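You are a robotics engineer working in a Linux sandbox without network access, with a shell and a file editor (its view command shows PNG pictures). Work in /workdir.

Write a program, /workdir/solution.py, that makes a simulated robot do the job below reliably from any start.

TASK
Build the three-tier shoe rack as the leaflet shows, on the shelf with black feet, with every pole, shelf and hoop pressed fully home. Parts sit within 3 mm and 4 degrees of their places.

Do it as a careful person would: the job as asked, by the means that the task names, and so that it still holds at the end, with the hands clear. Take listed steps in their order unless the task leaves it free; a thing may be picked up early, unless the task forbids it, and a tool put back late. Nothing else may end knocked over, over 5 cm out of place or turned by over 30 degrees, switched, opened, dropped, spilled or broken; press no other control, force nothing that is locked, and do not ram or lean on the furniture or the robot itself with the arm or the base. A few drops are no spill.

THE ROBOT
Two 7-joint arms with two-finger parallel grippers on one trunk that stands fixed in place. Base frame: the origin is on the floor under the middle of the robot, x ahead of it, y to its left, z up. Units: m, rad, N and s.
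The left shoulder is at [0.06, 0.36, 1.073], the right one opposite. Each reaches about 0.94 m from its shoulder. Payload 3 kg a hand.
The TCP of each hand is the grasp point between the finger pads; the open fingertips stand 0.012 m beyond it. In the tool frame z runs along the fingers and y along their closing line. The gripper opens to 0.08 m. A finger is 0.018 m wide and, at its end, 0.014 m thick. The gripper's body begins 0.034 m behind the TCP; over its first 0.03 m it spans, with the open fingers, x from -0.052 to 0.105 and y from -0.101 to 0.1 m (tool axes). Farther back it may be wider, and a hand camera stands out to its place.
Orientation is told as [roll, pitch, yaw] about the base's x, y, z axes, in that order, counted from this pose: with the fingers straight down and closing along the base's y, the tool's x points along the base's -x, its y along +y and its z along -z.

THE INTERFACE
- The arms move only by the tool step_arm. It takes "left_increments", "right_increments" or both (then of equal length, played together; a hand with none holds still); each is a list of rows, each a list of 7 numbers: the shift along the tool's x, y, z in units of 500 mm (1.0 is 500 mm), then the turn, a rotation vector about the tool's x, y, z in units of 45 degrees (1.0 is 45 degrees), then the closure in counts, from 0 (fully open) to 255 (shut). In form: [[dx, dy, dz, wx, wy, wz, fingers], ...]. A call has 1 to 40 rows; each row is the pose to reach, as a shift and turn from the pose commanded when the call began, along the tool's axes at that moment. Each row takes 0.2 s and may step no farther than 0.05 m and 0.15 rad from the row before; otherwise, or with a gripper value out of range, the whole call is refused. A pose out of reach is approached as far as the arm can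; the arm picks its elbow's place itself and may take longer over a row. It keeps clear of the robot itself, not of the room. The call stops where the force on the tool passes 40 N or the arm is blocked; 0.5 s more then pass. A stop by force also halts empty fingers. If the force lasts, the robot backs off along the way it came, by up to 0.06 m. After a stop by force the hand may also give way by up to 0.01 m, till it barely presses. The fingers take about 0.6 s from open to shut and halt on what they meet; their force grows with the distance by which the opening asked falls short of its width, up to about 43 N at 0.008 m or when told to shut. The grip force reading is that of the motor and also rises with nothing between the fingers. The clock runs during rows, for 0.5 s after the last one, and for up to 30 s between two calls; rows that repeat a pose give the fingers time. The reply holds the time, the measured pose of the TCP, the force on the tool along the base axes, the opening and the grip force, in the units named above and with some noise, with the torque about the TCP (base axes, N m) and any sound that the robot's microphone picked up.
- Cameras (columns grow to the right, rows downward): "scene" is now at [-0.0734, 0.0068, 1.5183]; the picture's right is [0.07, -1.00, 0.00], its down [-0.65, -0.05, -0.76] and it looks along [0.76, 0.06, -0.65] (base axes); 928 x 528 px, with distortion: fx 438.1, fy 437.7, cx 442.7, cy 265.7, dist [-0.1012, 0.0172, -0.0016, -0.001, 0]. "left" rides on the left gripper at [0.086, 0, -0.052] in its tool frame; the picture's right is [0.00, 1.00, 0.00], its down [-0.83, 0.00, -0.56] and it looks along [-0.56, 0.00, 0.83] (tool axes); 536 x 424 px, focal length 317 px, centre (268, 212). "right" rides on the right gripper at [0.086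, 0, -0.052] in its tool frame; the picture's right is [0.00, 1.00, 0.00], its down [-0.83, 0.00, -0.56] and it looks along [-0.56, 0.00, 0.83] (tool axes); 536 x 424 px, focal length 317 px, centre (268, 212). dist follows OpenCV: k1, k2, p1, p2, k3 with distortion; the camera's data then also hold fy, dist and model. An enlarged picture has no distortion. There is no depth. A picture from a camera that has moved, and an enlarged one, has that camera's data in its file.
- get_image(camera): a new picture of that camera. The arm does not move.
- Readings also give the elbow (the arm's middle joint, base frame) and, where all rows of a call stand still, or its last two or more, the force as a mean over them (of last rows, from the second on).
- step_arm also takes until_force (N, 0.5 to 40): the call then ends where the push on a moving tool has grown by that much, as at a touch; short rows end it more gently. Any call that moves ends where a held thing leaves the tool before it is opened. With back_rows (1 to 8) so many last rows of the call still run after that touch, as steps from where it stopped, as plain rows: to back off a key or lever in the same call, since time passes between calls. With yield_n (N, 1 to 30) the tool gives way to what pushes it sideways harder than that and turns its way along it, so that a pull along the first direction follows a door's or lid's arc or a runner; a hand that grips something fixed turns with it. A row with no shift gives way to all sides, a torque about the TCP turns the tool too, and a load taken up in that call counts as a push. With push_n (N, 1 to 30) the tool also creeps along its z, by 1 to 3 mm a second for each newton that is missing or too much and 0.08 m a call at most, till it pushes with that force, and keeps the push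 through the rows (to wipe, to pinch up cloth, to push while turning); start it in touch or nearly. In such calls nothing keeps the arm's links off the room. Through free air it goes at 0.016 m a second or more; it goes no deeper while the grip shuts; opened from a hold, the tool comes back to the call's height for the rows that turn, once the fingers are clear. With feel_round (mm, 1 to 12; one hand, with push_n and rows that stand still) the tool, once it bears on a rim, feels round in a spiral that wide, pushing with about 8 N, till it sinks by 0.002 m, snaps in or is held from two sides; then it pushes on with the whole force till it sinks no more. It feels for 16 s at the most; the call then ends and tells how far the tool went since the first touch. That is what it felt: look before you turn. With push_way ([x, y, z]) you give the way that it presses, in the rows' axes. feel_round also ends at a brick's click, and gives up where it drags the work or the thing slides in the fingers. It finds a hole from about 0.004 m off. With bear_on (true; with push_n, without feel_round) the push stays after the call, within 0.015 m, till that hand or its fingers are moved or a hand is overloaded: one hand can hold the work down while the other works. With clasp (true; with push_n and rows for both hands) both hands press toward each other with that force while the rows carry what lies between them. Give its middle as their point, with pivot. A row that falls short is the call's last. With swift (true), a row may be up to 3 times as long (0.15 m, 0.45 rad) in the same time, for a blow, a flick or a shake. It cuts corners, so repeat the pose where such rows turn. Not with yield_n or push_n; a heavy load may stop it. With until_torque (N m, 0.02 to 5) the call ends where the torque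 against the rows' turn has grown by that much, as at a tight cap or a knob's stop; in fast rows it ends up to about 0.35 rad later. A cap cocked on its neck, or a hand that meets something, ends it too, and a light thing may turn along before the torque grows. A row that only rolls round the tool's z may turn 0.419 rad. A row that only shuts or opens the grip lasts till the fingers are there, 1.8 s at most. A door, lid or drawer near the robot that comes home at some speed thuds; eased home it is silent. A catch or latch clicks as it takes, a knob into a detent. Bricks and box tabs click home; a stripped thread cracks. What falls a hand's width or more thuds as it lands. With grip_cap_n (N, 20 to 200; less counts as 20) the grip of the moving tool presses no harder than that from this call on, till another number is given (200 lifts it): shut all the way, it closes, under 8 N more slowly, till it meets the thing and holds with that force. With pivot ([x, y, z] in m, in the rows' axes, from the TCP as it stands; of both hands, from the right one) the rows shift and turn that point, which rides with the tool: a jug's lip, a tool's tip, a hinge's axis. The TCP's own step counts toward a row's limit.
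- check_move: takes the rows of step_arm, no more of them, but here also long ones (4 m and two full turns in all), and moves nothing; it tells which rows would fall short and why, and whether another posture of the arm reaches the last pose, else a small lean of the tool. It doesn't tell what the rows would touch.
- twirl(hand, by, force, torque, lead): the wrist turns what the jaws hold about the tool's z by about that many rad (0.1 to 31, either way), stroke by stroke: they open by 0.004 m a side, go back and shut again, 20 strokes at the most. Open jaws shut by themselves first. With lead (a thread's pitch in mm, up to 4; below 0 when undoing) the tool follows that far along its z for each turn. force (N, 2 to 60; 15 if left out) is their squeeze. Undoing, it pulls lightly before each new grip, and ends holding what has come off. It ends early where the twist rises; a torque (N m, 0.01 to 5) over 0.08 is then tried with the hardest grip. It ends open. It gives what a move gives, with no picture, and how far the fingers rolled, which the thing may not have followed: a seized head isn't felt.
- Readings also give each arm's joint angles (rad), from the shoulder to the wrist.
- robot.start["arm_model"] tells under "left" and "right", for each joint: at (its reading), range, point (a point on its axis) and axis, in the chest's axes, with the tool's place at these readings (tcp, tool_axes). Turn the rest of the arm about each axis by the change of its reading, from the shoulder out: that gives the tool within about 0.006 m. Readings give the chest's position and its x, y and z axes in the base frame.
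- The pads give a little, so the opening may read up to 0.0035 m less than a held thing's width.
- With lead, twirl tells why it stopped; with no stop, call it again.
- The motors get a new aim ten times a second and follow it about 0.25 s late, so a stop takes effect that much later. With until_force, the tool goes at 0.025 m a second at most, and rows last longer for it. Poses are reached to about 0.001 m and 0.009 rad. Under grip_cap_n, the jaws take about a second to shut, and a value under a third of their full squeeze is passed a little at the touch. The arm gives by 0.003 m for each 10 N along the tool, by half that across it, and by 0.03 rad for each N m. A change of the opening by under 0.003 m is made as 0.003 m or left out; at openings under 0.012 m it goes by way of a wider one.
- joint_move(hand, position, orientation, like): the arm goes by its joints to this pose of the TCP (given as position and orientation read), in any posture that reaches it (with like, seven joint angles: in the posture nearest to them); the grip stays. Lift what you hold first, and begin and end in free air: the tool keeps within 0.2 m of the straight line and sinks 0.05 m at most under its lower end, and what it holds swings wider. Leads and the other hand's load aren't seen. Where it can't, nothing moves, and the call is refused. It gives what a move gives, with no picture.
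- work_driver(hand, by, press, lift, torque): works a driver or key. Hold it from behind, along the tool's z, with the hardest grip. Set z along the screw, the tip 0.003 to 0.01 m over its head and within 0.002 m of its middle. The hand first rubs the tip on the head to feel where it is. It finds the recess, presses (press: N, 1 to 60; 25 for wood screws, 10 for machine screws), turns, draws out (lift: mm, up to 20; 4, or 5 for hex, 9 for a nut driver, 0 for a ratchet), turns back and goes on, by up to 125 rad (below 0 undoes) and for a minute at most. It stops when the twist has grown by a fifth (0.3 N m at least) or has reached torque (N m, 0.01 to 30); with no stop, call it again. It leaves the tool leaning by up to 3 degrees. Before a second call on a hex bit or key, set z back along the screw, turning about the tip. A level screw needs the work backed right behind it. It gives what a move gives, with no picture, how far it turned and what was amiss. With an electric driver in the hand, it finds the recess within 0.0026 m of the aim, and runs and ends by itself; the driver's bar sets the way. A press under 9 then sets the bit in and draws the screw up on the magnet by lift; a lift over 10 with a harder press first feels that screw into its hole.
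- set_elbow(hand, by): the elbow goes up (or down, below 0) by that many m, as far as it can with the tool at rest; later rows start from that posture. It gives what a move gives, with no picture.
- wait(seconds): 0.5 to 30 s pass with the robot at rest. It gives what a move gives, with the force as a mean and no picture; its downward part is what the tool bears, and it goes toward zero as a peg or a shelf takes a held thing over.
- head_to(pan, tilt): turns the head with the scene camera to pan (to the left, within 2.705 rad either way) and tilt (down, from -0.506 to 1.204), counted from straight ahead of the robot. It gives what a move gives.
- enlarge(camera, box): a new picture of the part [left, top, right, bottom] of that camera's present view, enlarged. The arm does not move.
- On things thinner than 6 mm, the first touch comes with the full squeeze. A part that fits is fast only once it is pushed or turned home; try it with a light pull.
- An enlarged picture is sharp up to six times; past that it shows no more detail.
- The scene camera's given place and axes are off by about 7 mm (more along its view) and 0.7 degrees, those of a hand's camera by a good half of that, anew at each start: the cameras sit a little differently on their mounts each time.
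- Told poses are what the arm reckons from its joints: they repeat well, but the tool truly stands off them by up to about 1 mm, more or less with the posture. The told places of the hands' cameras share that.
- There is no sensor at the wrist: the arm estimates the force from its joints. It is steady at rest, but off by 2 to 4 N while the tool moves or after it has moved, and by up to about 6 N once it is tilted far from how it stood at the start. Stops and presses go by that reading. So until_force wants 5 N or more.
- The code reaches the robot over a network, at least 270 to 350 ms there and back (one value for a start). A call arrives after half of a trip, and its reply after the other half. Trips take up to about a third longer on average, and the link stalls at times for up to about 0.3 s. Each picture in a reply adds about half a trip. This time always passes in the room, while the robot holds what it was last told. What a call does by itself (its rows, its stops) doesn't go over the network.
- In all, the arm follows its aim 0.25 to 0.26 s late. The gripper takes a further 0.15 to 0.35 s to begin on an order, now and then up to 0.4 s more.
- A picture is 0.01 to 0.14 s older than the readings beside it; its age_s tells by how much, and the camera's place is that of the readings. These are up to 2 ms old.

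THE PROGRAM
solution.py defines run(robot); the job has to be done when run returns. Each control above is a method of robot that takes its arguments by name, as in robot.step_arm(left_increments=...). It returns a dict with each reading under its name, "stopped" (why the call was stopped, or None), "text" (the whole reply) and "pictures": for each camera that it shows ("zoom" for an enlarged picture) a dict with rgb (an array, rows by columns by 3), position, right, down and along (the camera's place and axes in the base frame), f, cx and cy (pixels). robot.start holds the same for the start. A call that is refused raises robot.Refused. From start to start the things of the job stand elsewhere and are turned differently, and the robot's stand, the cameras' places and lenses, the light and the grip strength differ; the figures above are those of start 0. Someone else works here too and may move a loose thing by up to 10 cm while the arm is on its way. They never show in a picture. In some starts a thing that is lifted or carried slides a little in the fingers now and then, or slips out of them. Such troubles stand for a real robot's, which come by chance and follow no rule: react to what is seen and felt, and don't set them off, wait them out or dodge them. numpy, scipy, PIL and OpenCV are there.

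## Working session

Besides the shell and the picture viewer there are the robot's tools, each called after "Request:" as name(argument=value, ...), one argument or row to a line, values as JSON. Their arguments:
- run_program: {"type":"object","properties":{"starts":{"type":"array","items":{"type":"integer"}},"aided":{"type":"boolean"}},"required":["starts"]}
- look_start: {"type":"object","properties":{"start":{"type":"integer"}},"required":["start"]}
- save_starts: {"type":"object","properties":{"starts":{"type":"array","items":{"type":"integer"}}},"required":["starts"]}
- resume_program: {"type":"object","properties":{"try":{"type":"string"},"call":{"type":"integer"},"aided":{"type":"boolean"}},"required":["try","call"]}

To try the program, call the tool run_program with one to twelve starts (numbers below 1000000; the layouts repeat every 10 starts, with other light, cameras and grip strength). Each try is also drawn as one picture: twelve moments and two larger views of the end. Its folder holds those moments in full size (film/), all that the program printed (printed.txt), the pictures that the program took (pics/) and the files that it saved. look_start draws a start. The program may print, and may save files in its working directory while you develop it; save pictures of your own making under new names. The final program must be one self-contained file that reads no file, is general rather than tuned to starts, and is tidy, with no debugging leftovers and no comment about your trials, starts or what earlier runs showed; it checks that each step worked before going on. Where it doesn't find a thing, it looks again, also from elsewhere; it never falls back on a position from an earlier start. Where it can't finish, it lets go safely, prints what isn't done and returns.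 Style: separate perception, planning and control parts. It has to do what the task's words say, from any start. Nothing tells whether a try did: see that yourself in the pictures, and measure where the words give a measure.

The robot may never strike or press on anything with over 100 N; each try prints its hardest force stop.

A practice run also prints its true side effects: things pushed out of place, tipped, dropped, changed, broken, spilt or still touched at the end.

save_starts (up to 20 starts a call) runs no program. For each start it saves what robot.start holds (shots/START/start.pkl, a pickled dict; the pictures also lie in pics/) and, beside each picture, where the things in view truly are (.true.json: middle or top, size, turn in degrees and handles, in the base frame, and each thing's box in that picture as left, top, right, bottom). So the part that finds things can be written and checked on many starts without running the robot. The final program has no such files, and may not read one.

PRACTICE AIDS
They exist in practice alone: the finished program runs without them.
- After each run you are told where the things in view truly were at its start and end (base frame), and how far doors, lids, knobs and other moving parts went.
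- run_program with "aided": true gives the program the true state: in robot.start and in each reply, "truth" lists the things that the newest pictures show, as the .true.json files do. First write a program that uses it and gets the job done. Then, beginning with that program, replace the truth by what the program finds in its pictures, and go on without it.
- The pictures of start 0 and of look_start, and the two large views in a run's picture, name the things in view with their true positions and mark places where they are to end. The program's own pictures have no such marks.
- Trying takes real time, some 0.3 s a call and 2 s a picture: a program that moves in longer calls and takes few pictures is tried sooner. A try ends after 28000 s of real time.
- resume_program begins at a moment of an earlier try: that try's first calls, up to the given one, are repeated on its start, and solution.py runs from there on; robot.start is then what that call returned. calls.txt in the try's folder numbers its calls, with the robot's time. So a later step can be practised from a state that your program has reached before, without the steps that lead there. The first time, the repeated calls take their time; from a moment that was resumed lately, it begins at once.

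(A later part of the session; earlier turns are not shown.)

```bash
cd /workdir; cat dev/src/00_head.py; sed -n 1,330p dev/src/10_perception.py
```

```text
"""Builds the three-tier shoe rack: poles, grid shelf, poles, wood-topped shelf, hoops.

The file has four parts: perception (pictures to places), planning (places to tool poses),
control (arms and cameras) and the job, which runs the leaflet's steps and checks each one.
Units are m, rad and N; places are in the base frame unless a name says otherwise.
"""
import itertools
from contextlib import suppress
from dataclasses import dataclass, field
from functools import cached_property

import cv2
import numpy as np
from scipy.optimize import least_squares
from scipy.spatial.transform import Rotation

# The kit's dimensions.
SHELF_HALF = np.array([0.2525, 0.1])          # half length, half width
SOCKET_HALF = np.array([0.2405, 0.088])       # socket centres from the shelf's middle
SOCKET_RADIUS = 0.0105
SKIRT = 0.020                                 # from a shelf's top to where it bears on a pole
SPIGOT = 0.016
BOARD = 0.003                                 # the wood on the top shelf
FOOTED_HEIGHT = 0.0385                        # the footed shelf's top above the bench
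RESTING_HEIGHT = 0.065                        # a spare shelf's top above the bench
POLE_LENGTH = 0.188
POLE_RADIUS = 0.011
POLE_BORE = 0.0097
TIP_RADIUS = 0.0099                           # a pole is a little thinner at its lower end
POLE_RISE = 0.172                             # a seated pole's top above its socket
HOOP_HEIGHT = 0.0912                          # from a hoop's tips to the middle of its bar
HOOP_BEND = 0.033
HOOP_TUBE = 0.0077                            # radii: of the tube, a spigot and its end face
HOOP_SPIGOT = 0.0095
HOOP_TIP = 0.0088
HOOP_RESTING = 0.012                          # a spare hoop's tips above the bench
HOOP_BEHIND = 0.16                            # its middle beyond the last pole of its block
CORNERS = np.array([[-1, -1], [-1, 1], [1, 1], [1, -1]])
ENDS = ((0, 1), (2, 3))                       # the corners of each short end

# The stretch of bench that is searched, and a first guess of its height that the survey corrects.
BENCH_X = (0.50, 1.16)
BENCH_Y = (-0.66, 0.62)
BENCH_GUESS = 0.75

SIDES = {'left': 1, 'right': -1}
UP = np.array([0.0, 0.0, 1.0])
ZERO = np.zeros(3)


class Trouble(Exception):
    """A step could not be done."""


def turn(vector):
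    return Rotation.from_rotvec(vector).as_matrix()


def turn_vector(matrix):
    return Rotation.from_matrix(matrix).as_rotvec()


def yawed(angle):
    return turn([0.0, 0.0, angle])


def unit(vector):
    return vector / np.linalg.norm(vector, axis=-1, keepdims=True)


def flat(vector):
    return np.array([vector[0], vector[1], 0.0])


def length(vector):
    return float(np.linalg.norm(vector))


# ---------------------------------------------------------------------------------------------
# Perception
# ---------------------------------------------------------------------------------------------

class View:
    """A picture without distortion. `mount` (shift, turn) corrects the camera's told pose."""

    def __init__(self, picture, mount):
        self.rgb = np.asarray(picture['rgb'], np.float32)
        self.told_position = np.array(picture['position'], float)
        self.told_axes = np.column_stack([picture['right'], picture['down'], picture['along']])
        self.f = picture['f']
        self.centre = np.array([picture['cx'], picture['cy']]) - 0.5
        self.remount(mount)

    def remount(self, mount):
        self.mount = mount
        self.position = self.told_position + self.told_axes @ mount[:3]
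        self.axes = self.told_axes @ turn(mount[3:])

    def project(self, points):
        local = (points - self.position) @ self.axes
        return self.f * local[..., :2] / np.maximum(local[..., 2:], 1e-3) + self.centre

    def shows(self, points, margin=2):
        pixels = self.project(points)
        return ((pixels > margin) & (pixels < np.array(self.rgb.shape[1::-1]) - 1 - margin)).all(-1)

    @cached_property
    def smooth(self):
        return cv2.GaussianBlur(self.rgb, (0, 0), 0.7)

    def colours(self, points):
        """The picture's colours at a table of places."""
        return cv2.remap(self.smooth, np.float32(self.project(points)), None, cv2.INTER_LINEAR)

    def footprint(self, z):
        """Corners of the picture on the level plane at height z, cut off far away."""
        height, width = self.rgb.shape[:2]
        pixels = np.array([[0, 0], [width, 0], [0, height], [width, height]])
        rays = np.column_stack([(pixels - self.centre) / self.f, np.ones(4)]) @ self.axes.T
        return self.position + rays * ((z - self.position[2]) / np.minimum(rays[:, 2:], -0.1))

    def flatten(self, centre, half, step, axes=np.eye(3)):
        """The picture as it lies on a plane, where it is valid, and the plane's points."""
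        across, down = (step * np.arange(-round(h / step), round(h / step) + 1) for h in half)
        points = centre + across[None, :, None] * axes[:, 0] + down[:, None, None] * axes[:, 1]
        pixels = self.project(points).astype(np.float32)
        blur = max(0.6, 0.4 * step * self.f / length(centre - self.position))
        image = cv2.remap(cv2.GaussianBlur(self.rgb, (0, 0), blur), pixels, None,
                          cv2.INTER_LINEAR, borderMode=cv2.BORDER_REPLICATE)
        return image, self.shows(points), points


class Sighting:
    """A ring's middle as seen in a view: `point` lies on the ray to it, at the assumed height."""

    def __init__(self, view, point, radius, quality):
        self.view, self.point, self.radius, self.quality = view, point, radius, quality
        self.bearing = unit((point - view.position) @ view.axes)

    def miss(self, point):
        """The offset of a place from the ray."""
        ray, offset = self.view.axes @ self.bearing, point - self.view.position
        return offset - ray * (offset @ ray)

    def at_height(self, z):
        ray = self.view.axes @ self.bearing
        return self.view.position + ray * (z - self.view.position[2]) / ray[2]


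def circle_points(angles):
    return np.column_stack([np.cos(angles), np.sin(angles)])


def brightness(image):
    return image.mean(-1) / 130


def warmth(image):
    return (image[..., 0] - image[..., 2]) / 130


def redness(image):
    return 2.5 * (image[..., 0] - image[..., 2]) / (image.sum(-1) + 40)


def tint(image):
    return np.log((image[..., 0] + 8) / (image[..., 1] + 8))


def copper(image, valid):
    """1 where the picture is clearly redder than its grey parts, 0 where it is grey."""
    tints = tint(image)
    return np.clip((tints - np.percentile(tints[valid], 25) - 0.03) / 0.08, 0, 1)


# A ring's radius, and the shade that rises from its inside to its outside.
RINGS = {'socket': (SOCKET_RADIUS, brightness), 'pole': (POLE_BORE, warmth)}


def ring_response(shade, valid, radius, width):
    """How well the shade rises outward on a circle round each pixel (1 at best)."""
    slope_y, slope_x = np.gradient(cv2.GaussianBlur(shade, (0, 0), width))
    weight = valid / (np.hypot(slope_x, slope_y) + 0.02)
    reach = int(radius + 3 * width)
    y, x = np.mgrid[-reach:reach + 1, -reach:reach + 1]
    distance = np.hypot(x, y) + 1e-6
    ring = np.exp(-0.5 * ((distance - radius) / width) ** 2)
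    ring /= ring.sum() * distance
    return sum(cv2.filter2D(np.float32(slope * weight), -1, np.float32(ring * way),
                            borderType=cv2.BORDER_CONSTANT)
               for slope, way in ((slope_x, x), (slope_y, y)))


def fit_ring(view, guess, kind, search=0.006, axes=np.eye(3)):
    """The socket or pole top near `guess`, fitted to its rim; None if there is none."""
    radius, shading = RINGS[kind]
    step = 0.0002
    image, valid, points = view.flatten(guess, [radius + search + 0.003] * 2, step, axes)
    shade = shading(image)
    response = ring_response(shade, valid, radius / step, 1.5)
    response[np.linalg.norm(points - guess, axis=-1) > search] = -1
    row, column = np.unravel_index(response.argmax(), response.shape)
    circle = np.array([column, row, radius / step])
    spokes = circle_points(np.linspace(0, 2 * np.pi, 120, endpoint=False))
    pixels_per_step = np.linalg.norm(
        view.project(guess + step * spokes @ axes[:, :2].T) - view.project(guess), axis=1)
    grain = np.clip(0.7 / pixels_per_step, 1.0, 3.0)

    def along_spokes(values, offsets):
        radii = circle[2] + grain[:, None] * offsets
        places = np.float32(circle[:2] + spokes[:, None] * radii[..., None])
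        return cv2.remap(np.float32(values), places, None, cv2.INTER_LINEAR)

    def off_circle(trial):
        return (np.linalg.norm(rim - trial[:2], axis=1) - trial[2]) / grain[good]

    for span in (3.5, 2.5):
        offsets = np.arange(-span, span + 0.1, 0.25)
        rise = along_spokes(shade, offsets + 1) - along_spokes(shade, offsets - 1)
        steepest = rise.argmax(1)
        good = (steepest > 0) & (steepest < len(offsets) - 1) & (rise.max(1) > 0.03)
        good &= along_spokes(valid, offsets).min(1) > 0.5
        if good.sum() < 25:
            return None
        weights = np.clip(rise - 0.7 * rise.max(1, keepdims=True), 0, None) + 1e-9
        radii = circle[2] + grain * (weights @ offsets / weights.sum(1))
        rim = (circle[:2] + spokes * radii[:, None])[good]
        circle = least_squares(off_circle, circle, loss='cauchy', f_scale=0.5).x
    quality = (np.abs(off_circle(circle)) < 1.0).sum() / len(spokes)
    if quality < 0.45 or abs(circle[2] * step / radius - 1) > 0.1:
        return None
    point = points[0, 0] + step * (axes[:, :2] @ circle[:2])
    return Sighting(view, point, circle[2] * step, quality)


def find_rings(view, z, kind):
    """All sockets or pole tops that the view shows at about height z over the bench."""
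    step = 0.0007
    corners = view.footprint(z)[:, :2]
    low = np.maximum(corners.min(0), [BENCH_X[0], BENCH_Y[0]])
    high = np.minimum(corners.max(0), [BENCH_X[1], BENCH_Y[1]])
    if (high - low).min() < 0.03:
        return []
    radius, shading = RINGS[kind]
    image, valid, points = view.flatten(np.append((low + high) / 2, z), (high - low) / 2, step)
    response = ring_response(shading(image), valid, radius / step, 1.0)
    peaks = (response == cv2.dilate(response, np.ones((21, 21)))) & (response > 0.3)
    best = points[peaks][np.argsort(-response[peaks])[:12]]
    rings = [fit_ring(view, point, kind, search=0.002) for point in best]
    return [ring for ring in rings if ring]


def find_all_rings(views, z, kind):
    """The rings of several overlapping views, each once."""
    rings = []
    for ring in sorted((r for view in views for r in find_rings(view, z, kind)),
                       key=lambda r: -r.quality):
        if all(length(ring.point - other.point) > 0.012 for other in rings):
            rings.append(ring)
    return rings


@dataclass
class Part:
    """A part's pose: its middle, and axes along its length, across it and upward."""
    middle: np.ndarray
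    axes: np.ndarray

    def point(self, along=0.0, across=0.0, up=0.0):
        return self.middle + self.axes @ [along, across, up]

    @property
    def yaw(self):
        return np.arctan2(self.axes[1, 0], self.axes[0, 0])

    def moved(self, shift, twist=ZERO, pivot=None):
        """The part shifted, and turned about `pivot` or else its middle."""
        pivot = self.middle if pivot is None else pivot
        rotation = turn(twist)
        return type(self)(pivot + shift + rotation @ (self.middle - pivot), rotation @ self.axes)


@dataclass
class Shelf(Part):
    """A shelf; its middle is that of its top."""
    sightings: dict = field(default_factory=dict)

    def sockets(self, up=0.0):
        return np.array([self.point(*(corner * SOCKET_HALF), up) for corner in CORNERS])

    def misfit(self):
        sockets = self.sockets()
        return max(length(seen.miss(sockets[k])) for k, seen in self.sightings.items())

    def facing(self, way):
        """The same shelf with its length axis toward `way`."""
        if self.axes[:, 0] @ way >= 0:
            return self
        return Shelf(self.middle, self.axes * [-1, -1, 1],
                     {(k + 2) % 4: seen for k, seen in self.sightings.items()})


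def fit_shelf(guess, sightings, stiffness, pivot=None):
    """The pose that puts the sockets on their rays. `stiffness` weighs the guess in each of the
    pivot's x, y, z and the three turns against a ray's miss of one m."""

    def misses(change):
        sockets = guess.moved(*np.split(change, 2), pivot).sockets()
        return np.concatenate([change * stiffness]
                              + [seen.miss(sockets[k]) for k, seen in sightings.items()])

    shelf = guess.moved(*np.split(least_squares(misses, np.zeros(6)).x, 2), pivot)
    shelf.sightings = sightings
    return shelf


LYING_LEVEL = np.array([0, 0, 0, 10, 10, 0])
ON_THE_BENCH = np.array([0, 0, 1, 10, 10, 0])
IN_THE_HAND = np.array([0.02, 0.02, 0.02, 0.002, 0.002, 0.002])


def sight_end(view, shelf, end, kind, search):
    """The two sockets (or pole tops) of one end of a shelf, by corner, as far as they show."""
    places = shelf.sockets()[list(end)]
    single = {}
    for lower in (0, 0.02, -0.02, 0.04)[:1 + int(search / 0.012)]:
        rings = [ring for ring in find_rings(view, places[:, 2].mean() - lower, kind)
                 if ring.quality > 0.6]
        misses = [[ring.miss(place) for ring in rings] for place in places]
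        pairs = [(length(a - b) + 0.1 * length(a + b), i, j)
                 for (i, a), (j, b) in itertools.product(*map(enumerate, misses))
                 if i != j and length(a + b) < 2 * search and length(a - b) < 0.004 + search / 3]
        if pairs:
            return dict(zip(end, (rings[k] for k in min(pairs)[1:])))
        single.update({corner: ring for corner, place in zip(end, places) for ring in rings
                       if length(ring.miss(place)) < 0.006})
    return single


def find_shelves(views, z):
    """The level shelves at about height z of which at least three sockets show."""
    rings = [ring for ring in find_all_rings(views, z, 'socket') if ring.quality > 0.7]
    found = []
    for first, second in itertools.permutations(rings, 2):
        end = second.point - first.point
        scale = length(end) / (2 * SOCKET_HALF[1])
        if abs(scale - 1) > 0.08:
            continue
        along = np.cross(unit(end), UP)
        side = along * 2 * SOCKET_HALF[0] * scale
        sightings = {0: first, 1: second}
        for corner, place in ((2, second.point + side), (3, first.point + side)):
            nearest = min(rings, key=lambda ring: length(ring.point - place))
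            if length(nearest.point - place) < 0.025:
                sightings[corner] = nearest
        if len(sightings) >= 3:
            guess = Shelf((first.point + second.point + side) / 2,
                          np.column_stack([along, unit(end), UP]))
            shelf = fit_shelf(guess, sightings, LYING_LEVEL)
            if shelf.misfit() < 0.005:
                found.append(shelf)
    shelves = []
    for shelf in sorted(found, key=lambda s: -sum(r.quality for r in s.sightings.values())):
        taken = [id(ring) for other in shelves for ring in other.sightings.values()]
        if all(id(ring) not in taken for ring in shelf.sightings.values()):
            shelves.append(shelf)
    return shelves


def find_deck(views, deck, kinds):
    """Where a shelf of the rack has been shifted to; None if it isn't seen. `kinds` tells for its
    corners whether a socket or a pole's top shows there."""
    rises = {'socket': 0.0, 'pole': POLE_RISE}
    rings = {kind: find_all_rings(views, deck.middle[2] + rises[kind], kind)
             for kind in set(kinds.values())}
    marks = [(k, ring.point) for k, kind in kinds.items() for ring in rings[kind]
             if length(flat(ring.point - deck.sockets()[k])) < 0.15]
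    fits = []
    for chosen in itertools.combinations(marks, min(len(kinds), 3)):
        corners, points = map(np.array, zip(*chosen))
        if len(set(corners)) == len(corners):
            model, seen = (CORNERS[corners] * SOCKET_HALF) @ [1, 1j], points @ [1, 1j, 0]
            yaw = np.angle(np.vdot(model - model.mean(), seen))
            middles = seen - model * np.exp(1j * yaw)
            fits.append((np.abs(middles - middles.mean()).max(), yaw, middles.mean()))
    misfit, yaw, middle = min(fits, key=lambda fit: fit[0], default=(np.inf, 0, 0))
    note('find_deck', len(marks), misfit, yaw, middle)
    return Shelf(np.array([middle.real, middle.imag, deck.middle[2]]), yawed(yaw)) if misfit < 0.003 else None


def top_redness(views, shelf):
    """How brown the middle of a shelf's top looks."""
    values = []
    for view in views:
        image, valid, _ = view.flatten(shelf.middle, (0.2, 0.05), 0.004, shelf.axes)
        values.extend(redness(image)[valid])
    return np.median(values)


def find_poles(views, z):
    """The tops of the poles that stand with their tops at about height z."""
    poles = []
    for ring in find_all_rings(views, z, 'pole'):
        toward = unit(flat(ring.view.position - ring.point))
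        flank = ring.point + toward * POLE_RADIUS - 0.02 * UP
        image, _, _ = ring.view.flatten(flank, (0.005, 0.012), 0.001,
                                        np.column_stack([np.cross(UP, toward), UP, toward]))
        inside, _, _ = ring.view.flatten(ring.point, (0.005, 0.005), 0.001)
```

```bash
cd /workdir; sed -n 331,601p dev/src/10_perception.py
```

```text
        copper = np.median(redness(image)) - np.median(redness(inside)) > 0.2
        if copper and ring.quality > 0.75 and abs(ring.radius / POLE_BORE - 1) < 0.07:
            poles.append(ring)
    return poles


def sort_parts(views):
    """The footed shelf, which is the lowest, the spare shelves by name, and the poles."""
    shelves = find_shelves(views, BENCH_GUESS + RESTING_HEIGHT - 0.01)[:3]
    if len(shelves) < 3:
        raise Trouble('not all shelves were found')
    wooden = max(shelves, key=lambda shelf: top_redness(views, shelf))
    footed, grid = sorted((shelf for shelf in shelves if shelf is not wooden),
                          key=lambda shelf: shelf.middle[2])
    poles = find_poles(views, footed.middle[2] - FOOTED_HEIGHT + POLE_LENGTH)[:8]
    if len(poles) < 8:
        raise Trouble('not all poles were found')
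    return footed.facing([0, 1, 0]), {'grid': grid, 'wood-topped': wooden}, poles


class Pole(Part):
    """A pole; its middle is that of its lower end."""

    @property
    def top(self):
        return self.point(up=POLE_LENGTH)


def fit_pole(view, guess, grip):
    """A held pole, swung about `grip` till its lower end lies on the outline that the view shows
    near the guess, and how well that fits (1 at best)."""
    step, search, tip = 0.0001, 60, guess.middle
    toward = flat(view.position - tip)
    if length(toward) < 2 * TIP_RADIUS or not view.shows(tip):
        return guess, 0.0
    bearing = np.arctan2(toward[1], toward[0])
    grazing = np.arccos(TIP_RADIUS / length(toward))
    rises = np.linspace(0.002, 0.035, 20)
    angles = np.concatenate([grazing * np.linspace(-0.93, 0.93, 50), [grazing] * 20, [-grazing] * 20])
    rises = np.concatenate([np.zeros(50), rises, rises])
    normals = circle_points(bearing + angles)
    outline = tip + np.outer(rises, guess.axes[:, 2])
    outline[:, :2] += TIP_RADIUS * normals
    rays = outline - view.position
    outline = view.position + rays * (tip[2] - view.position[2]) / rays[:, 2:]
    reach = np.abs(outline - tip).max(0)[:2] + (search + 25) * step
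    image, valid, points = view.flatten(tip, reach, step)
    tinted = copper(image, valid)

    def window(values, place):
        column, row = np.round((place - points[0, 0, :2]) / step).astype(int)
        return values[row - search:row + search + 1, column - search:column + search + 1]

    # The shiny pole mirrors many edges; its outline is the edge with copper on one side only.
    score = 0
    for place, out in zip(outline[:, :2], 0.001 * normals):
        edge = np.linalg.norm(window(image, place + out / 4) - window(image, place - out / 4), axis=-1)
        outside = window(tinted, place + out / 2)
        score += window(valid, place + out) / len(outline) * (
            edge / (edge + 15) * (1 - outside) + 0.3 * (window(tinted, place - 2 * out) - outside))
    row, column = np.unravel_index(score.argmax(), score.shape)
    if max(abs(row - search), abs(column - search)) == search:
        return guess, 0.0
    shift = step * np.array([column - search, row - search, 0])
    return guess.moved(ZERO, np.cross(tip - grip, shift) / length(tip - grip) ** 2, grip), score.max()


def pole_drop(view, pole, eye):
    """How much lower a held pole's end shows in this view, given its bearing from `eye`."""
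    toward, ray = view.position - pole.middle, pole.middle - eye
    spokes = circle_points(np.arctan2(toward[1], toward[0]) + np.linspace(-1.0, 1.0, 15))
    drops = np.arange(-0.024, 0.0241, 0.0005)
    rims = (pole.middle + TIP_RADIUS * np.column_stack([spokes, np.zeros(15)])
            + np.outer(drops, ray / -ray[2])[:, None])
    body, inner, outer = (view.colours(rims + rise * UP) for rise in (0.004, 0.001, -0.001))
    edges = np.linalg.norm(inner - outer, axis=-1)
    scores = np.median(edges / (edges + 15) * np.clip((tint(body) - tint(outer)) / 0.15, 0, 1), axis=1)
    note('drop', drops[scores.argmax()], scores.max(), scores[np.abs(drops - drops[scores.argmax()]) > 0.003].max())
    return drops[scores.argmax()] if scores.max() > 0.4 else 0.0


def hoop_sections():
    """Centres, directions and radii of cross-sections along a hoop, in its own axes."""
    leg, shoulder = SOCKET_HALF[1], HOOP_HEIGHT - HOOP_BEND
    half = [(leg, 0, z, 0, 0, 1, HOOP_SPIGOT) for z in np.arange(0.004, 0.0135, 0.0015)]
    half += [(leg, 0, z, 0, 0, 1, HOOP_TUBE) for z in np.arange(0.033, shoulder, 0.003)]
    half += [(leg - HOOP_BEND * (1 - cos), 0, shoulder + HOOP_BEND * sin, -sin, 0, cos, HOOP_TUBE)
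             for cos, sin in circle_points(np.linspace(0, np.pi / 2, 12))]
    half += [(x, 0, HOOP_HEIGHT, -1, 0, 0, HOOP_TUBE) for x in np.arange(0.004, leg - HOOP_BEND, 0.008)]
    return np.split(np.vstack([half, np.multiply(half, [-1, 1, 1, -1, 1, 1, 1])]), [3, 6], axis=1)


class Hoop(Part):
    """A hoop; its middle lies between its tips."""

    def tips(self):
        return np.array([self.point(along) for along in (-SOCKET_HALF[1], SOCKET_HALF[1])])

    def outline(self, eye):
        """Points of the outline as seen from `eye`, and the way out of it, in the hoop's axes."""
        eye = (eye - self.middle) @ self.axes
        centres, ways, radii = hoop_sections()
        toward = np.cross(ways, np.cross(eye - centres, ways))
        grazing = np.arccos(np.minimum(radii / np.linalg.norm(toward, axis=1, keepdims=True), 1))
        normals = [np.cos(grazing) * unit(toward) + np.sin(side * grazing) * np.cross(ways, unit(toward))
                   for side in (1, -1)]
        points = [centres + radii * outward for outward in normals]
        for along in (-SOCKET_HALF[1], SOCKET_HALF[1]):
            angles = np.arctan2(eye[1], eye[0] - along) + np.linspace(-0.9, 0.9, 12)
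            spokes = np.column_stack([circle_points(angles), np.zeros(12)])
            points.append([along, 0, 0] + HOOP_TIP * spokes)
            normals.append(unit(np.cross(np.cross(UP, spokes), eye - points[-1])))
        return np.vstack(points), np.vstack(normals)


def copper_edges(view, points, normals, search):
    """The edges with copper inside that lie nearest to outline points, and which were found."""
    offsets = np.linspace(-search, search, 81)
    pixel = np.maximum(np.linalg.norm(points - view.position, axis=1, keepdims=True) / view.f, 0.00015)
    lines = [points[:, None] + normals[:, None] * (offsets + k * pixel)[..., None] for k in (-3, -1, 1, 3)]
    inside, inner, outer, outside = map(view.colours, lines)
    score = np.linalg.norm(inner - outer, axis=-1) * np.clip(tint(inside) - tint(outside) - 0.05, 0, 0.2)
    score *= view.shows(lines[0]) & view.shows(lines[-1])
    best = score.argmax(1)
    found = (score.max(1) > 1.0) & (best > 0) & (best < len(offsets) - 1)
    return points + normals * offsets[best, None], found


def fit_hoop(guess, views, floor, freedoms=range(6)):
    """The pose that puts a hoop's outline on its edges, and the least share of the outline that
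    then fits in a view. What lies under the height `floor` is hidden in the holes."""
    free = np.eye(6)[list(freedoms)]
    change = np.zeros(len(free))

    def changed(trial):
        return guess.moved(*np.split(trial @ free, 2))

    def misses(trial):
        hoop = changed(trial)
        return [((hoop.middle + points @ hoop.axes.T - edges) * normals).sum(1)
                for points, edges, normals in matches]

    for search in (0.007, 0.004, 0.002, 0.0015):
        hoop, matches, counts = changed(change), [], []
        for view in views:
            points, normals = hoop.outline(view.position)
            places, normals = hoop.middle + points @ hoop.axes.T, normals @ hoop.axes.T
            edges, found = copper_edges(view, places, normals, search)
            shown = view.shows(places) & (places[:, 2] > floor + 0.002)
            matches.append([values[found & shown] for values in (points, edges, normals)])
            counts.append(max(shown.sum(), 40))
        change = least_squares(lambda trial: np.concatenate([*misses(trial), 0.002 * trial]), change,
                               loss='cauchy', f_scale=search / 6, x_scale=0.001).x
    return changed(change), min((np.abs(miss) < 0.001).sum() / count
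                                for miss, count in zip(misses(change), counts))


def hoop_behind(tops):
    """Where to look for a hoop: it shares its block with a row of poles."""
    first, *_, last = sorted(tops, key=lambda top: top[0])
    along = unit(flat(last - first))
    return Hoop(last + HOOP_BEHIND * along + (HOOP_RESTING - POLE_LENGTH) * UP,
                np.column_stack([along, np.cross(UP, along), UP]))


def likeliest_hoop(views, hoops, shifts):
    """Of these hoops, each with each shift, the one with most copper inside its outline."""
    def scores(hoop, view):
        points, normals = hoop.outline(view.position)
        chosen = np.flatnonzero(points[:, 2] > SPIGOT)[::2]
        places = hoop.middle + points[chosen] @ hoop.axes.T + shifts[:, None]
        inside, outside = (tint(view.colours(places + reach * normals[chosen] @ hoop.axes.T))
                           for reach in (-0.004, 0.004))
        return (np.clip(inside - outside, -0.25, 0.25) * view.shows(places, 10)).sum(1)

    table = np.array([sum(scores(hoop, view) for view in views) for hoop in hoops])
    hoop, shift = np.unravel_index(table.argmax(), table.shape)
    return hoops[hoop].moved(shifts[shift])


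def find_hoop(view, guess, search):
    """The hoop that stands within `search` of the guess; None if there is none."""
    steps = np.arange(-search, search, 0.004)
    hoop = likeliest_hoop([view], [guess.moved(ZERO, yaw * UP) for yaw in np.arange(-0.4, 0.41, 0.05)],
                          np.array(list(itertools.product(steps, steps, [0.0]))))
    hoop, share = fit_hoop(hoop, [view], guess.middle[2] + SPIGOT, freedoms=(0, 1, 2, 5))
    note('find_hoop', hoop.middle, hoop.axes[:, 0], share)
    return hoop if share > 0.55 else None


def find_slid_hoop(views, guess, grip, tool, floor):
    """A hoop that has slid between the finger pads, turned on them, or turned about its held leg."""
    steps = np.arange(-0.016, 0.017, 0.004)
    hoops = [guess.moved(ZERO, yaw * guess.axes[:, 2], grip).moved(ZERO, angle * tool[:, 1], grip)
             for yaw in np.arange(-0.24, 0.25, 0.04) for angle in np.arange(-0.48, 0.49, 0.04)]
    shifts = np.array(list(itertools.product(steps, [0.0], steps))) @ tool.T
    return fit_hoop(likeliest_hoop(views, hoops, shifts), views, floor)


def anchor(view, sightings, places):
    """Turns and shifts a view a little, so that the sighted sockets lie at the given places."""
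    first = view.mount

    def misses(change):
        view.remount(first + change)
        return np.concatenate([seen.miss(place) for seen, place in zip(sightings, places)]
                              + [change * np.repeat([0.05, 0.02], 3)])

    view.remount(first + least_squares(misses, np.zeros(6)).x)


# How far each camera's mount is shifted and turned as a rule.
MOUNT_SPREADS = {'scene': (0.007, 0.012), 'left': (0.004, 0.007), 'right': (0.004, 0.007)}


def calibrate(views, base, poles):
    """Remounts the views of all three cameras till they agree on the sockets of the footed shelf
    and the tops of the loose poles, as first sighted from the head. Gives that shelf and these tops."""
    spreads = np.repeat(list(MOUNT_SPREADS.values()), 3)
    first_tops = np.array([pole.point for pole in poles])

    def marks(values):
        mounts, shift, yaw, moves = np.split(values, np.cumsum([len(spreads), 3, 1]))
        for camera, mount in zip(MOUNT_SPREADS, mounts.reshape(-1, 6)):
            for view in views[camera]:
                view.remount(mount)
        shelf = base.moved(shift, yaw * UP)
        heights = np.full(len(poles), shelf.middle[2] - FOOTED_HEIGHT + POLE_LENGTH)
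        tops = np.column_stack([first_tops[:, :2] + moves.reshape(-1, 2), heights])
        return shelf, np.vstack([shelf.sockets(), tops])

    def misses(values):
        places = marks(values)[1]
        return np.concatenate([seen.miss(places[k]) / 0.0004 for _, k, seen in sightings]
                              + [values[:len(spreads)] / spreads])

    from_head = [('scene', k, seen) for k, seen in (*base.sightings.items(), *enumerate(poles, 4))]
    values = np.zeros(len(spreads) + 4 + 2 * len(poles))
    # The poles stand close together, so they are only matched once the sockets have been.
    for count, search in ((4, 0.045), (4, 0.008), (None, 0.012)):
        places = marks(values)[1][:count]
        sightings = [(side, k, fit_ring(view, place, 'socket' if k < 4 else 'pole', search))
                     for side, sign in SIDES.items() for view in views[side]
                     for k, place in enumerate(places)
                     if (place - base.middle)[1] * sign > 0 and view.shows(place, 12)]
        sightings = from_head + [entry for entry in sightings if entry[2] and entry[2].quality > 0.7]
        for loss in ('soft_l1', 'cauchy'):
            values = least_squares(misses, values, loss=loss, f_scale=2.0, x_scale=0.001, ftol=1e-4).x
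    shelf, places = marks(values)
    agreeing = [camera for camera, k, seen in sightings if length(seen.miss(places[k])) < 0.001]
    note('calibrate', len(sightings), [agreeing.count(camera) for camera in views], max(length(seen.miss(places[k])) for _, k, seen in sightings), values[:18].reshape(3, 6).round(4).tolist())
    if min(map(agreeing.count, views)) < 8 or len(agreeing) < 0.85 * len(sightings):
        raise Trouble('the cameras could not be calibrated')
    return shelf, list(places[4:])


def find_bench_edge(views, shelf, z):
    """The x of the bench's front edge: the first long, sharp change of colour before `shelf`."""
    step = 0.001
    xs = np.arange(shelf.sockets()[:, 0].min() - 0.06, BENCH_X[0] - 0.05, -step)
    points = np.stack(np.broadcast_arrays(
        xs[:, None], shelf.middle[1] + np.arange(-0.15, 0.15, 0.002), z), axis=-1)
    change = np.zeros(len(xs))
    for view in views:
        image = cv2.remap(cv2.GaussianBlur(view.rgb, (0, 0), 1.0),
                          np.float32(view.project(points)), None, cv2.INTER_LINEAR)
        steps = np.linalg.norm(image[4:] - image[:-4], axis=-1) * view.shows(points, 12)[2:-2]
        change[2:-2] = np.maximum(change[2:-2], np.median(steps, axis=1))
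    return xs[np.argmax(change > 0.5 * change.max())]
```

```bash
cd /workdir; cat dev/src/20_planning.py dev/src/30_control.py
```

```text
# ---------------------------------------------------------------------------------------------
# Planning
# ---------------------------------------------------------------------------------------------

FINGERS_DOWN = np.diag([-1.0, 1.0, -1.0])
FINGERTIP = 0.012                             # beyond the TCP
FINGER_EDGE = 0.008                           # from a fingertip's middle
PALM = 0.034                                  # behind the TCP
HAND_HALF_WIDTH = 0.102
EASY_SPAN = 0.692                             # shoulder to wrist, with the elbow still bent
POLE_GRIP = 0.018                             # the TCP's depth under a held pole's top
HOOP_GRIP = 0.053                             # the TCP's height over a held hoop's tips
HOOP_TILT = 48                                # degrees; keeps the forearm off the rack
DROOP = 0.115                                 # of a shelf that is held by its end
SAG = 75.0                                    # more droop for each m that it pries the fingers open
RAISED = 0.3                                  # a carried shelf points up, so it settles into the hand
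TURNED_IN = 0.08
WRIST = 0.21                                  # behind the TCP
WRIST_ASIDE = 0.47                            # the best y for the wrist of a level hand
LANE = np.array([0.36, 0.483, 0.0])           # where that wrist rises with a shelf
CAMERA = np.array([0.086, 0.0, -0.052])       # in the tool's axes
PRESSES = (33.0, 38.0, 45.0)                  # forces that are tried in turn on a joint

# Joint angles that the arms should stay near.
PARKED = (-0.2, -0.8, 0.0, 2.3, 0.0, 1.3, -0.2)
REACHING = (0.1, 0.3, 0.0, 1.9, 0.0, 0.7)
WATCHING = (-0.3, -0.45, 0.85, 1.9, -0.5, 0.65, -2.2)
LEVEL_HAND = (-0.5, 0.4, 0.1, 2.6, 2.6, 1.5, -1.5)

# The palm, the hand camera and the box opposite it, as corners in the tool's axes.
HAND_BOXES = (((-0.024, -0.102, -0.06), (0.024, 0.102, -PALM)),
              ((-0.032, -0.102, -0.10), (0.032, 0.102, -0.06)),
              ((0.068, -0.016, -0.08), (0.108, 0.016, -0.038)),
              ((-0.052, -0.018, -0.10), (-0.03, 0.018, -0.05)))
HAND_POINTS = np.array([point for low, high in HAND_BOXES for point in itertools.product(
    *(np.linspace(a, b, 2 + int((b - a) / 0.008)) for a, b in zip(low, high)))])


def tool_axes(tilt, heading=0.0, roll=0.0):
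    """Fingers down, tilted toward `heading` and rolled about themselves, all in degrees.
    Without roll the camera is behind the fingers; at 180 it is ahead of them."""
    tilt, heading, roll = np.radians([tilt, heading, roll])
    return yawed(heading) @ turn([0.0, -tilt, 0.0]) @ FINGERS_DOWN @ yawed(roll)


def reaching_posture(side, axes):
    """Joint angles for a tool that points downward; the camera turns by way of the outside."""
    camera = np.cross(axes[:, 1], -UP)
    twist = np.arctan2(SIDES[side] * camera[1], -camera[0])
    return (*REACHING, 0.15 - (twist + 2 * np.pi * (twist < -2.0)))


class Reach:
    """How far an arm has to stretch for a pose."""

    def __init__(self, model, chest):
        points, along = np.array(model['point']), np.array(model['tool_axes'][2])
        wrist = points[5] - model['tcp']
        self.shoulder = points[1] + chest
        self.behind = -wrist @ along
        self.aside = length(wrist + self.behind * along)

    def span(self, position, axes):
        offset = position - self.behind * axes[:, 2] - self.shoulder
        axial = offset @ axes[:, 2]
        return np.hypot(axial, length(offset - axial * axes[:, 2]) - self.aside)

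    def heading(self, position):
        offset = position - self.shoulder
        return np.degrees(np.arctan2(offset[1], offset[0]))

    def least_tilt(self, position, heading=0.0):
        for tilt in range(0, 90):
            if self.span(position, tool_axes(tilt, heading)) < EASY_SPAN:
                return tilt
        raise Trouble('a place is out of reach')


@dataclass
class Column:
    """Something to keep clear of, from its top down to the bench."""
    top: np.ndarray
    half: np.ndarray
    axes: np.ndarray

    @classmethod
    def of_pole(cls, top):
        return cls(top, np.full(2, POLE_RADIUS), np.eye(3))

    @classmethod
    def of_shelf(cls, shelf):
        return cls(shelf.middle, SHELF_HALF, shelf.axes)

    def distance(self, points):
        local = (points - self.top) @ self.axes
        outside = np.column_stack([np.abs(local[:, :2]) - self.half, local[:, 2]])
        return (np.linalg.norm(np.maximum(outside, 0), axis=1) + np.minimum(outside.max(1), 0)).min()


def clearance(position, axes, columns):
    points = position + HAND_POINTS @ axes.T
    return min((column.distance(points) for column in columns), default=np.inf)


def first_clear(choices, room, enough=0.012):
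    """The first choice that leaves enough room, or else the one that leaves most."""
    return max(choices, key=lambda choice: min(room(choice), enough))


def plan_pole(side, reach, top, socket, columns):
    """The tool's axes for taking the pole at `top` and for setting it into `socket`.
    Both have the same tilt, so the pole stays upright."""
    heading = reach.heading(socket) / 2
    least = reach.least_tilt(socket + (POLE_LENGTH - POLE_GRIP + 0.03) * UP, heading)
    # Tilted far, a camera behind the fingers would lose sight of the pole's tip.
    choices = [(tilt, -SIDES[side] * swing, 0) for swing in (0, -25, 90, 75, 105)
               for tilt in (least, least + 6, least + 12, 16, 20) if least <= tilt <= 20]
    choices += [(max(least, 10), SIDES[side] * swing, 180) for swing in (0, -20, 20)]
    grip = top - POLE_GRIP * UP
    choices = [choice for choice in choices if reach.span(top + 0.06 * UP, tool_axes(*choice)) < EASY_SPAN]
    if not choices:
        raise Trouble('a pole is out of reach')
    tilt, swing, roll = first_clear(choices, lambda c: clearance(grip, tool_axes(*c), columns))
    return tool_axes(tilt, swing, roll), tool_axes(tilt, heading, roll)


def calibration_poses(side, target, z):
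    """Tool poses at height z from which the hand camera sees `target` from different sides."""
    for tilt, heading, roll, ahead in ((0, 0, 0, 0.07), (22, 0, 0, 0.16),
                                       (0, -60, 0, 0.03), (20, 20, 180, 0.0)):
        axes = tool_axes(tilt, SIDES[side] * heading, roll)
        yield flat(target) - ahead * np.cross(axes[:, 1], UP) + z * UP, axes


def watching_pose(side, middle):
    """The tool pose from which a hand's camera sees all of a shelf at `middle` from above."""
    axes = tool_axes(64, 0, 180)
    return middle + [-0.24, 0.015 * SIDES[side], 0.42] - axes @ CAMERA, axes


def plan_shelf_grip(side, shelf):
    """The level tool's pose at a shelf's near end, with the palm against it. The grip is off
    centre where that keeps the wrist from straying out beside the bench."""
    wrist = shelf.point(-SHELF_HALF[0] + PALM - WRIST)
    across = np.clip(WRIST_ASIDE * SIDES[side] - wrist[1], -0.037, 0.025)
    return (shelf.point(-SHELF_HALF[0] + PALM, across, -0.005),
            tool_axes(90, np.degrees(shelf.yaw), -90 * SIDES[side]))


def shelf_axes(yaw, raised=0.0):
    return yawed(yaw) @ turn([0.0, -raised, 0.0])


def rising_path(side, start, height):
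    """Places of the TCP with the held shelf's axes, in short stages, up beside the rack. The shelf
    is turned in a little, as the wrist can't roll to point straight away from the shoulder."""
    yaw = -TURNED_IN * SIDES[side]
    lane = LANE * [1, SIDES[side], 0] + WRIST * yawed(yaw)[:, 0]
    yield lane + (start[2] + 0.05) * UP, shelf_axes(yaw, RAISED / 3)
    for z in np.linspace(start[2] + 0.12, height, 2 + int((height - start[2] - 0.12) / 0.08)):
        yield lane - 0.015 * yawed(yaw)[:, 0] + z * UP, shelf_axes(yaw, RAISED)


def swinging_path(side, goal, goal_yaw):
    """The same from there to over the rack. The shelf swings round before it comes forward, which
    keeps the arm off the wall."""
    yaw = -TURNED_IN * SIDES[side]
    first = LANE * [1, SIDES[side], 0] + goal[2] * UP
    last = goal - WRIST * yawed(goal_yaw)[:, 0]
    for share in np.linspace(0, 1, 7)[1:]:
        heading = yaw + share * (goal_yaw - yaw)
        wrist = first + (last - first) * [share ** 2, share, share]
        yield wrist + WRIST * yawed(heading)[:, 0], shelf_axes(heading, RAISED)


def plan_hoop_grip(side, reach, hoop, columns):
    """The tool's pose at a hoop's near leg. The rack leaves no room for the hand but outside."""
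    leg = hoop.point(-SOCKET_HALF[1], up=HOOP_GRIP)
    choices = [tool_axes(HOOP_TILT, np.degrees(hoop.yaw) - SIDES[side] * swing)
               for swing in (52, 57, 47, 62, 42)]
    choices = [axes for axes in choices if reach.span(leg, axes) < EASY_SPAN]
    if not choices:
        raise Trouble('a hoop is out of reach')
    axes = first_clear(choices, lambda axes: clearance(leg, axes, columns), 0.01)
    return leg - 0.002 * unit(flat(axes[:, 2])), axes


def plan_press(reach, spot):
    """The tool's pose with the lowest edge of the shut fingertips on `spot`."""
    heading = reach.heading(spot) / 2
    tilt = reach.least_tilt(spot + 0.045 * UP, heading)
    axes = tool_axes(tilt, heading, 180)
    return spot - axes @ [-FINGER_EDGE * min(tilt / 10, 1), 0, FINGERTIP], axes


def search_offsets():
    """Where to aim, relative to a hole, as one try after another misses it."""
    yield from (ZERO, ZERO, ZERO)
    for k in (0, 3, 1, 4, 2, 5):
        yield yawed(k * np.pi / 3) @ [0.0012, 0, 0]


# ---------------------------------------------------------------------------------------------
# Control
# ---------------------------------------------------------------------------------------------

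class Slipped(Trouble):
    """The held thing has left the fingers."""


class Blocked(Trouble):
    """The arm met something, or fell short of its goal."""


class Arm:
    """One arm with its gripper; `link.readings` holds the newest reply."""

    def __init__(self, link, side):
        self.link, self.side = link, side
        start = link.readings
        self.reach = Reach(start['arm_model'][side], np.array(start['chest position']))
        self.closure = 0
        self.parked = False

    def read(self, name):
        return np.array(self.link.readings[f'{self.side}_{name}'])

    @property
    def position(self):
        return self.read('position')

    @property
    def axes(self):
        return Rotation.from_euler('xyz', self.read('orientation')).as_matrix() @ FINGERS_DOWN

    @property
    def gap(self):
        return float(self.read('finger_gap'))

    def local(self, points):
        return (points - self.position) @ self.axes

    def world(self, points):
        return self.position + points @ self.axes.T

    def shift(self, offset, twist=ZERO, pace=0.03, spin=0.1, touch=None):
        """A straight move by `offset` and `twist`, at most `pace` and `spin` a row.
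        With `touch` it ends where the force grows by that much; tells if it ran to its end."""
        count = int(np.ceil(max(length(offset) / pace, length(twist) / spin, 1)))
        calls = -(-count // 40)
        count = -(-count // calls)
        options = {'until_force': touch} if touch else {}
        self.parked = False
        for _ in range(calls):
            whole = np.concatenate([offset @ self.axes / 0.5, twist @ self.axes / (np.pi / 4)]) / calls
            rows = [[*(whole * (k + 1) / count).tolist(), self.closure] for k in range(count)]
            stopped = self.link.call('step_arm', **{f'{self.side}_increments': rows}, **options)
            if stopped and 'left the tool' in stopped:
                raise Slipped(f'a part slipped out of the {self.side} hand')
            if stopped and not touch:
                raise Blocked(f'the {self.side} arm was stopped')
            if stopped:
                return False
        return True

    def glide(self, position, axes=None, **how):
        twist = ZERO if axes is None else turn_vector(axes @ self.axes.T)
        return self.shift(position - self.position, twist, **how)

    def go(self, position, axes=None, within=0.002, **how):
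        """A straight move through free air, made good until the tool is there."""
        for _ in range(3):
            self.glide(position, axes, **how)
            askew = 0 if axes is None else length(turn_vector(axes @ self.axes.T))
            if length(position - self.position) < within and askew < 0.006 + 3 * within:
                return
        if length(position - self.position) > 0.006 + within:
            raise Blocked(f'the {self.side} arm fell short')

    def swing(self, position, axes, posture=None):
        """A move by the joints, which also brings the arm into a known posture."""
        posture = reaching_posture(self.side, axes) if posture is None else posture
        angles = Rotation.from_matrix(axes @ FINGERS_DOWN).as_euler('xyz')
        self.parked = False
        if self.link.call('joint_move', hand=self.side, position=position.tolist(),
                          orientation=angles.tolist(), like=[float(q) for q in posture]):
            raise Blocked(f'the {self.side} arm was stopped')

    def park(self):
        if not self.parked:
            self.swing(np.array([0.38, 0.47 * SIDES[self.side], 1.25]), tool_axes(15), PARKED)
            self.parked = True

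    def jaws(self, gap):
        """Opens the fingers to `gap`, or shuts them with 0."""
        closure = round(255 * (1 - gap / 0.08))
        if closure != self.closure or abs(self.gap - gap) > 0.004:
            self.closure = closure
            self.link.call('step_arm', **{f'{self.side}_increments': [[0, 0, 0, 0, 0, 0, closure]]})

    def press(self, force, drift=ZERO):
        """Presses down in steps until a joint snaps or the force is reached, then eases off. The
        tool goes sideways by `drift` for each m that it sinks. The arm bends under the load, which
        is made good and then taken back. Tells whether it snapped, and the lowest height."""
        start, axes, idle = self.position, self.axes, self.read('force')[2]
        offset, twist, snaps = ZERO, ZERO, self.link.snaps

        def goal():
            return start + (start[2] - self.position[2]) * (drift - UP)

        for _ in range(14):
            borne = self.read('force')[2] - idle
            if borne > force - 1.5 or self.link.snaps > snaps:
                break
            step = goal() - self.position - np.clip((force - borne) / 3000, 0.0015, 0.005) * UP
            bend = turn_vector(axes @ self.axes.T)
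            if not self.shift(step, bend, pace=0.002, touch=30):
                return self.link.snaps > snaps, self.position[2]
            offset, twist = offset + step, twist + bend
        lowest = self.position[2]
        self.shift(goal() - start - offset, -twist, pace=0.005)
        return self.link.snaps > snaps, lowest

    def back_off(self, gap):
        """Opens the fingers to `gap` and draws them back along themselves."""
        self.jaws(gap)
        self.shift(-0.065 * self.axes[:, 2], pace=0.012)


class Link:
    """The calls to the robot, with the newest readings and a count of the snaps heard."""

    def __init__(self, robot):
        self.robot, self.readings, self.snaps = robot, robot.start, 0

    def call(self, name, **arguments):
        try:
            self.readings = getattr(self.robot, name)(**arguments)
        except self.robot.Refused as refusal:
            raise Blocked(f'{name} was refused: {refusal}') from refusal
        self.snaps += str(self.readings.get('heard', '')).count('snap')
        return self.readings['stopped']

    def picture(self, camera):
        return self.robot.get_image(camera=camera)['pictures'][camera]

    def enlarged(self, camera, box):
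        return self.robot.enlarge(camera=camera, box=[round(b) for b in box])['pictures']['zoom']


class Cameras:
    """Takes views, with each camera's mount error as far as it is known."""

    def __init__(self, link, arms):
        self.link, self.arms = link, arms
        self.mounts = {name: np.zeros(6) for name in ('scene', *arms)}
        self.lenses = {name: link.readings['pictures'][name] for name in self.mounts}
        self.seats = {}
        for side, arm in arms.items():
            view = View(self.lenses[side], self.mounts[side])
            self.seats[side] = arm.local(view.position), arm.axes.T @ view.axes

    def turn_head(self, pan, tilt):
        self.link.call('head_to', pan=pan, tilt=tilt)
        self.lenses['scene'] = self.link.picture('scene')

    def whole(self, side):
        return View(self.link.picture(side), self.mounts[side])

    def pixels(self, camera, points):
        """Where places lie in a camera's whole picture."""
        lens, mount = self.lenses[camera], self.mounts[camera]
        if camera == 'scene':
            position = np.array(lens['position'])
            axes = np.column_stack([lens['right'], lens['down'], lens['along']])
        else:
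            arm = self.arms[camera]
            position, axes = arm.world(self.seats[camera][0]), arm.axes @ self.seats[camera][1]
        local = (np.atleast_2d(points) - position - axes @ mount[:3]) @ axes @ turn(mount[3:])
        matrix = np.array([[lens['f'], 0, lens['cx']], [0, lens.get('fy', lens['f']), lens['cy']],
                           [0, 0, 1]])
        distortion = np.array(lens.get('dist', np.zeros(5)), float)
        return cv2.projectPoints(local, np.zeros(3), np.zeros(3), matrix, distortion)[0][:, 0]

    def enlarge(self, camera, middle, size):
        whole = np.array(self.lenses[camera]['rgb'].shape[1::-1])
        size = whole * np.clip((size / whole).max(), 1 / 6, 1)
        corner = np.clip(middle - size / 2, 0, whole - size)
        return View(self.link.enlarged(camera, [*corner, *(corner + size)]), self.mounts[camera])

    def close_up(self, camera, points, margin):
        """An enlarged view of these places, with `margin` (m) round them."""
        corners = np.array(list(itertools.product((-margin, margin), repeat=3))) * [1, 1, 0.5]
        pixels = self.pixels(camera, (np.atleast_2d(points)[:, None] + corners).reshape(-1, 3))
        return self.enlarge(camera, (pixels.min(0) + pixels.max(0)) / 2, np.ptp(pixels, axis=0))

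    def sight(self, camera, shelf, kind='socket', search=0.01, ends=ENDS):
        """The sockets of a shelf, or the pole tops in their places, from a close-up of each end."""
        sightings = {}
        for end in ends:
            view = self.close_up(camera, shelf.sockets()[list(end)], 0.015 + search)
            sightings.update(sight_end(view, shelf, end, kind, search))
        return sightings

    def survey(self, camera, low, high):
        """Overlapping enlarged views of the bench between two heights."""
        whole = np.array(self.lenses[camera]['rgb'].shape[1::-1])
        corners = np.array(list(itertools.product(BENCH_X, BENCH_Y, (low, high))))
        pixels = np.clip(self.pixels(camera, corners), 0, whole)
        span = np.ptp(pixels, axis=0)
        counts = np.ceil(span / ([210, 112] if camera == 'scene' else whole / 2)).astype(int)
        return [self.enlarge(camera, pixels.min(0) + span * (np.array(cell) + 0.5) / counts,
                             span / counts + 16)
                for cell in itertools.product(range(counts[0]), range(counts[1]))]
```

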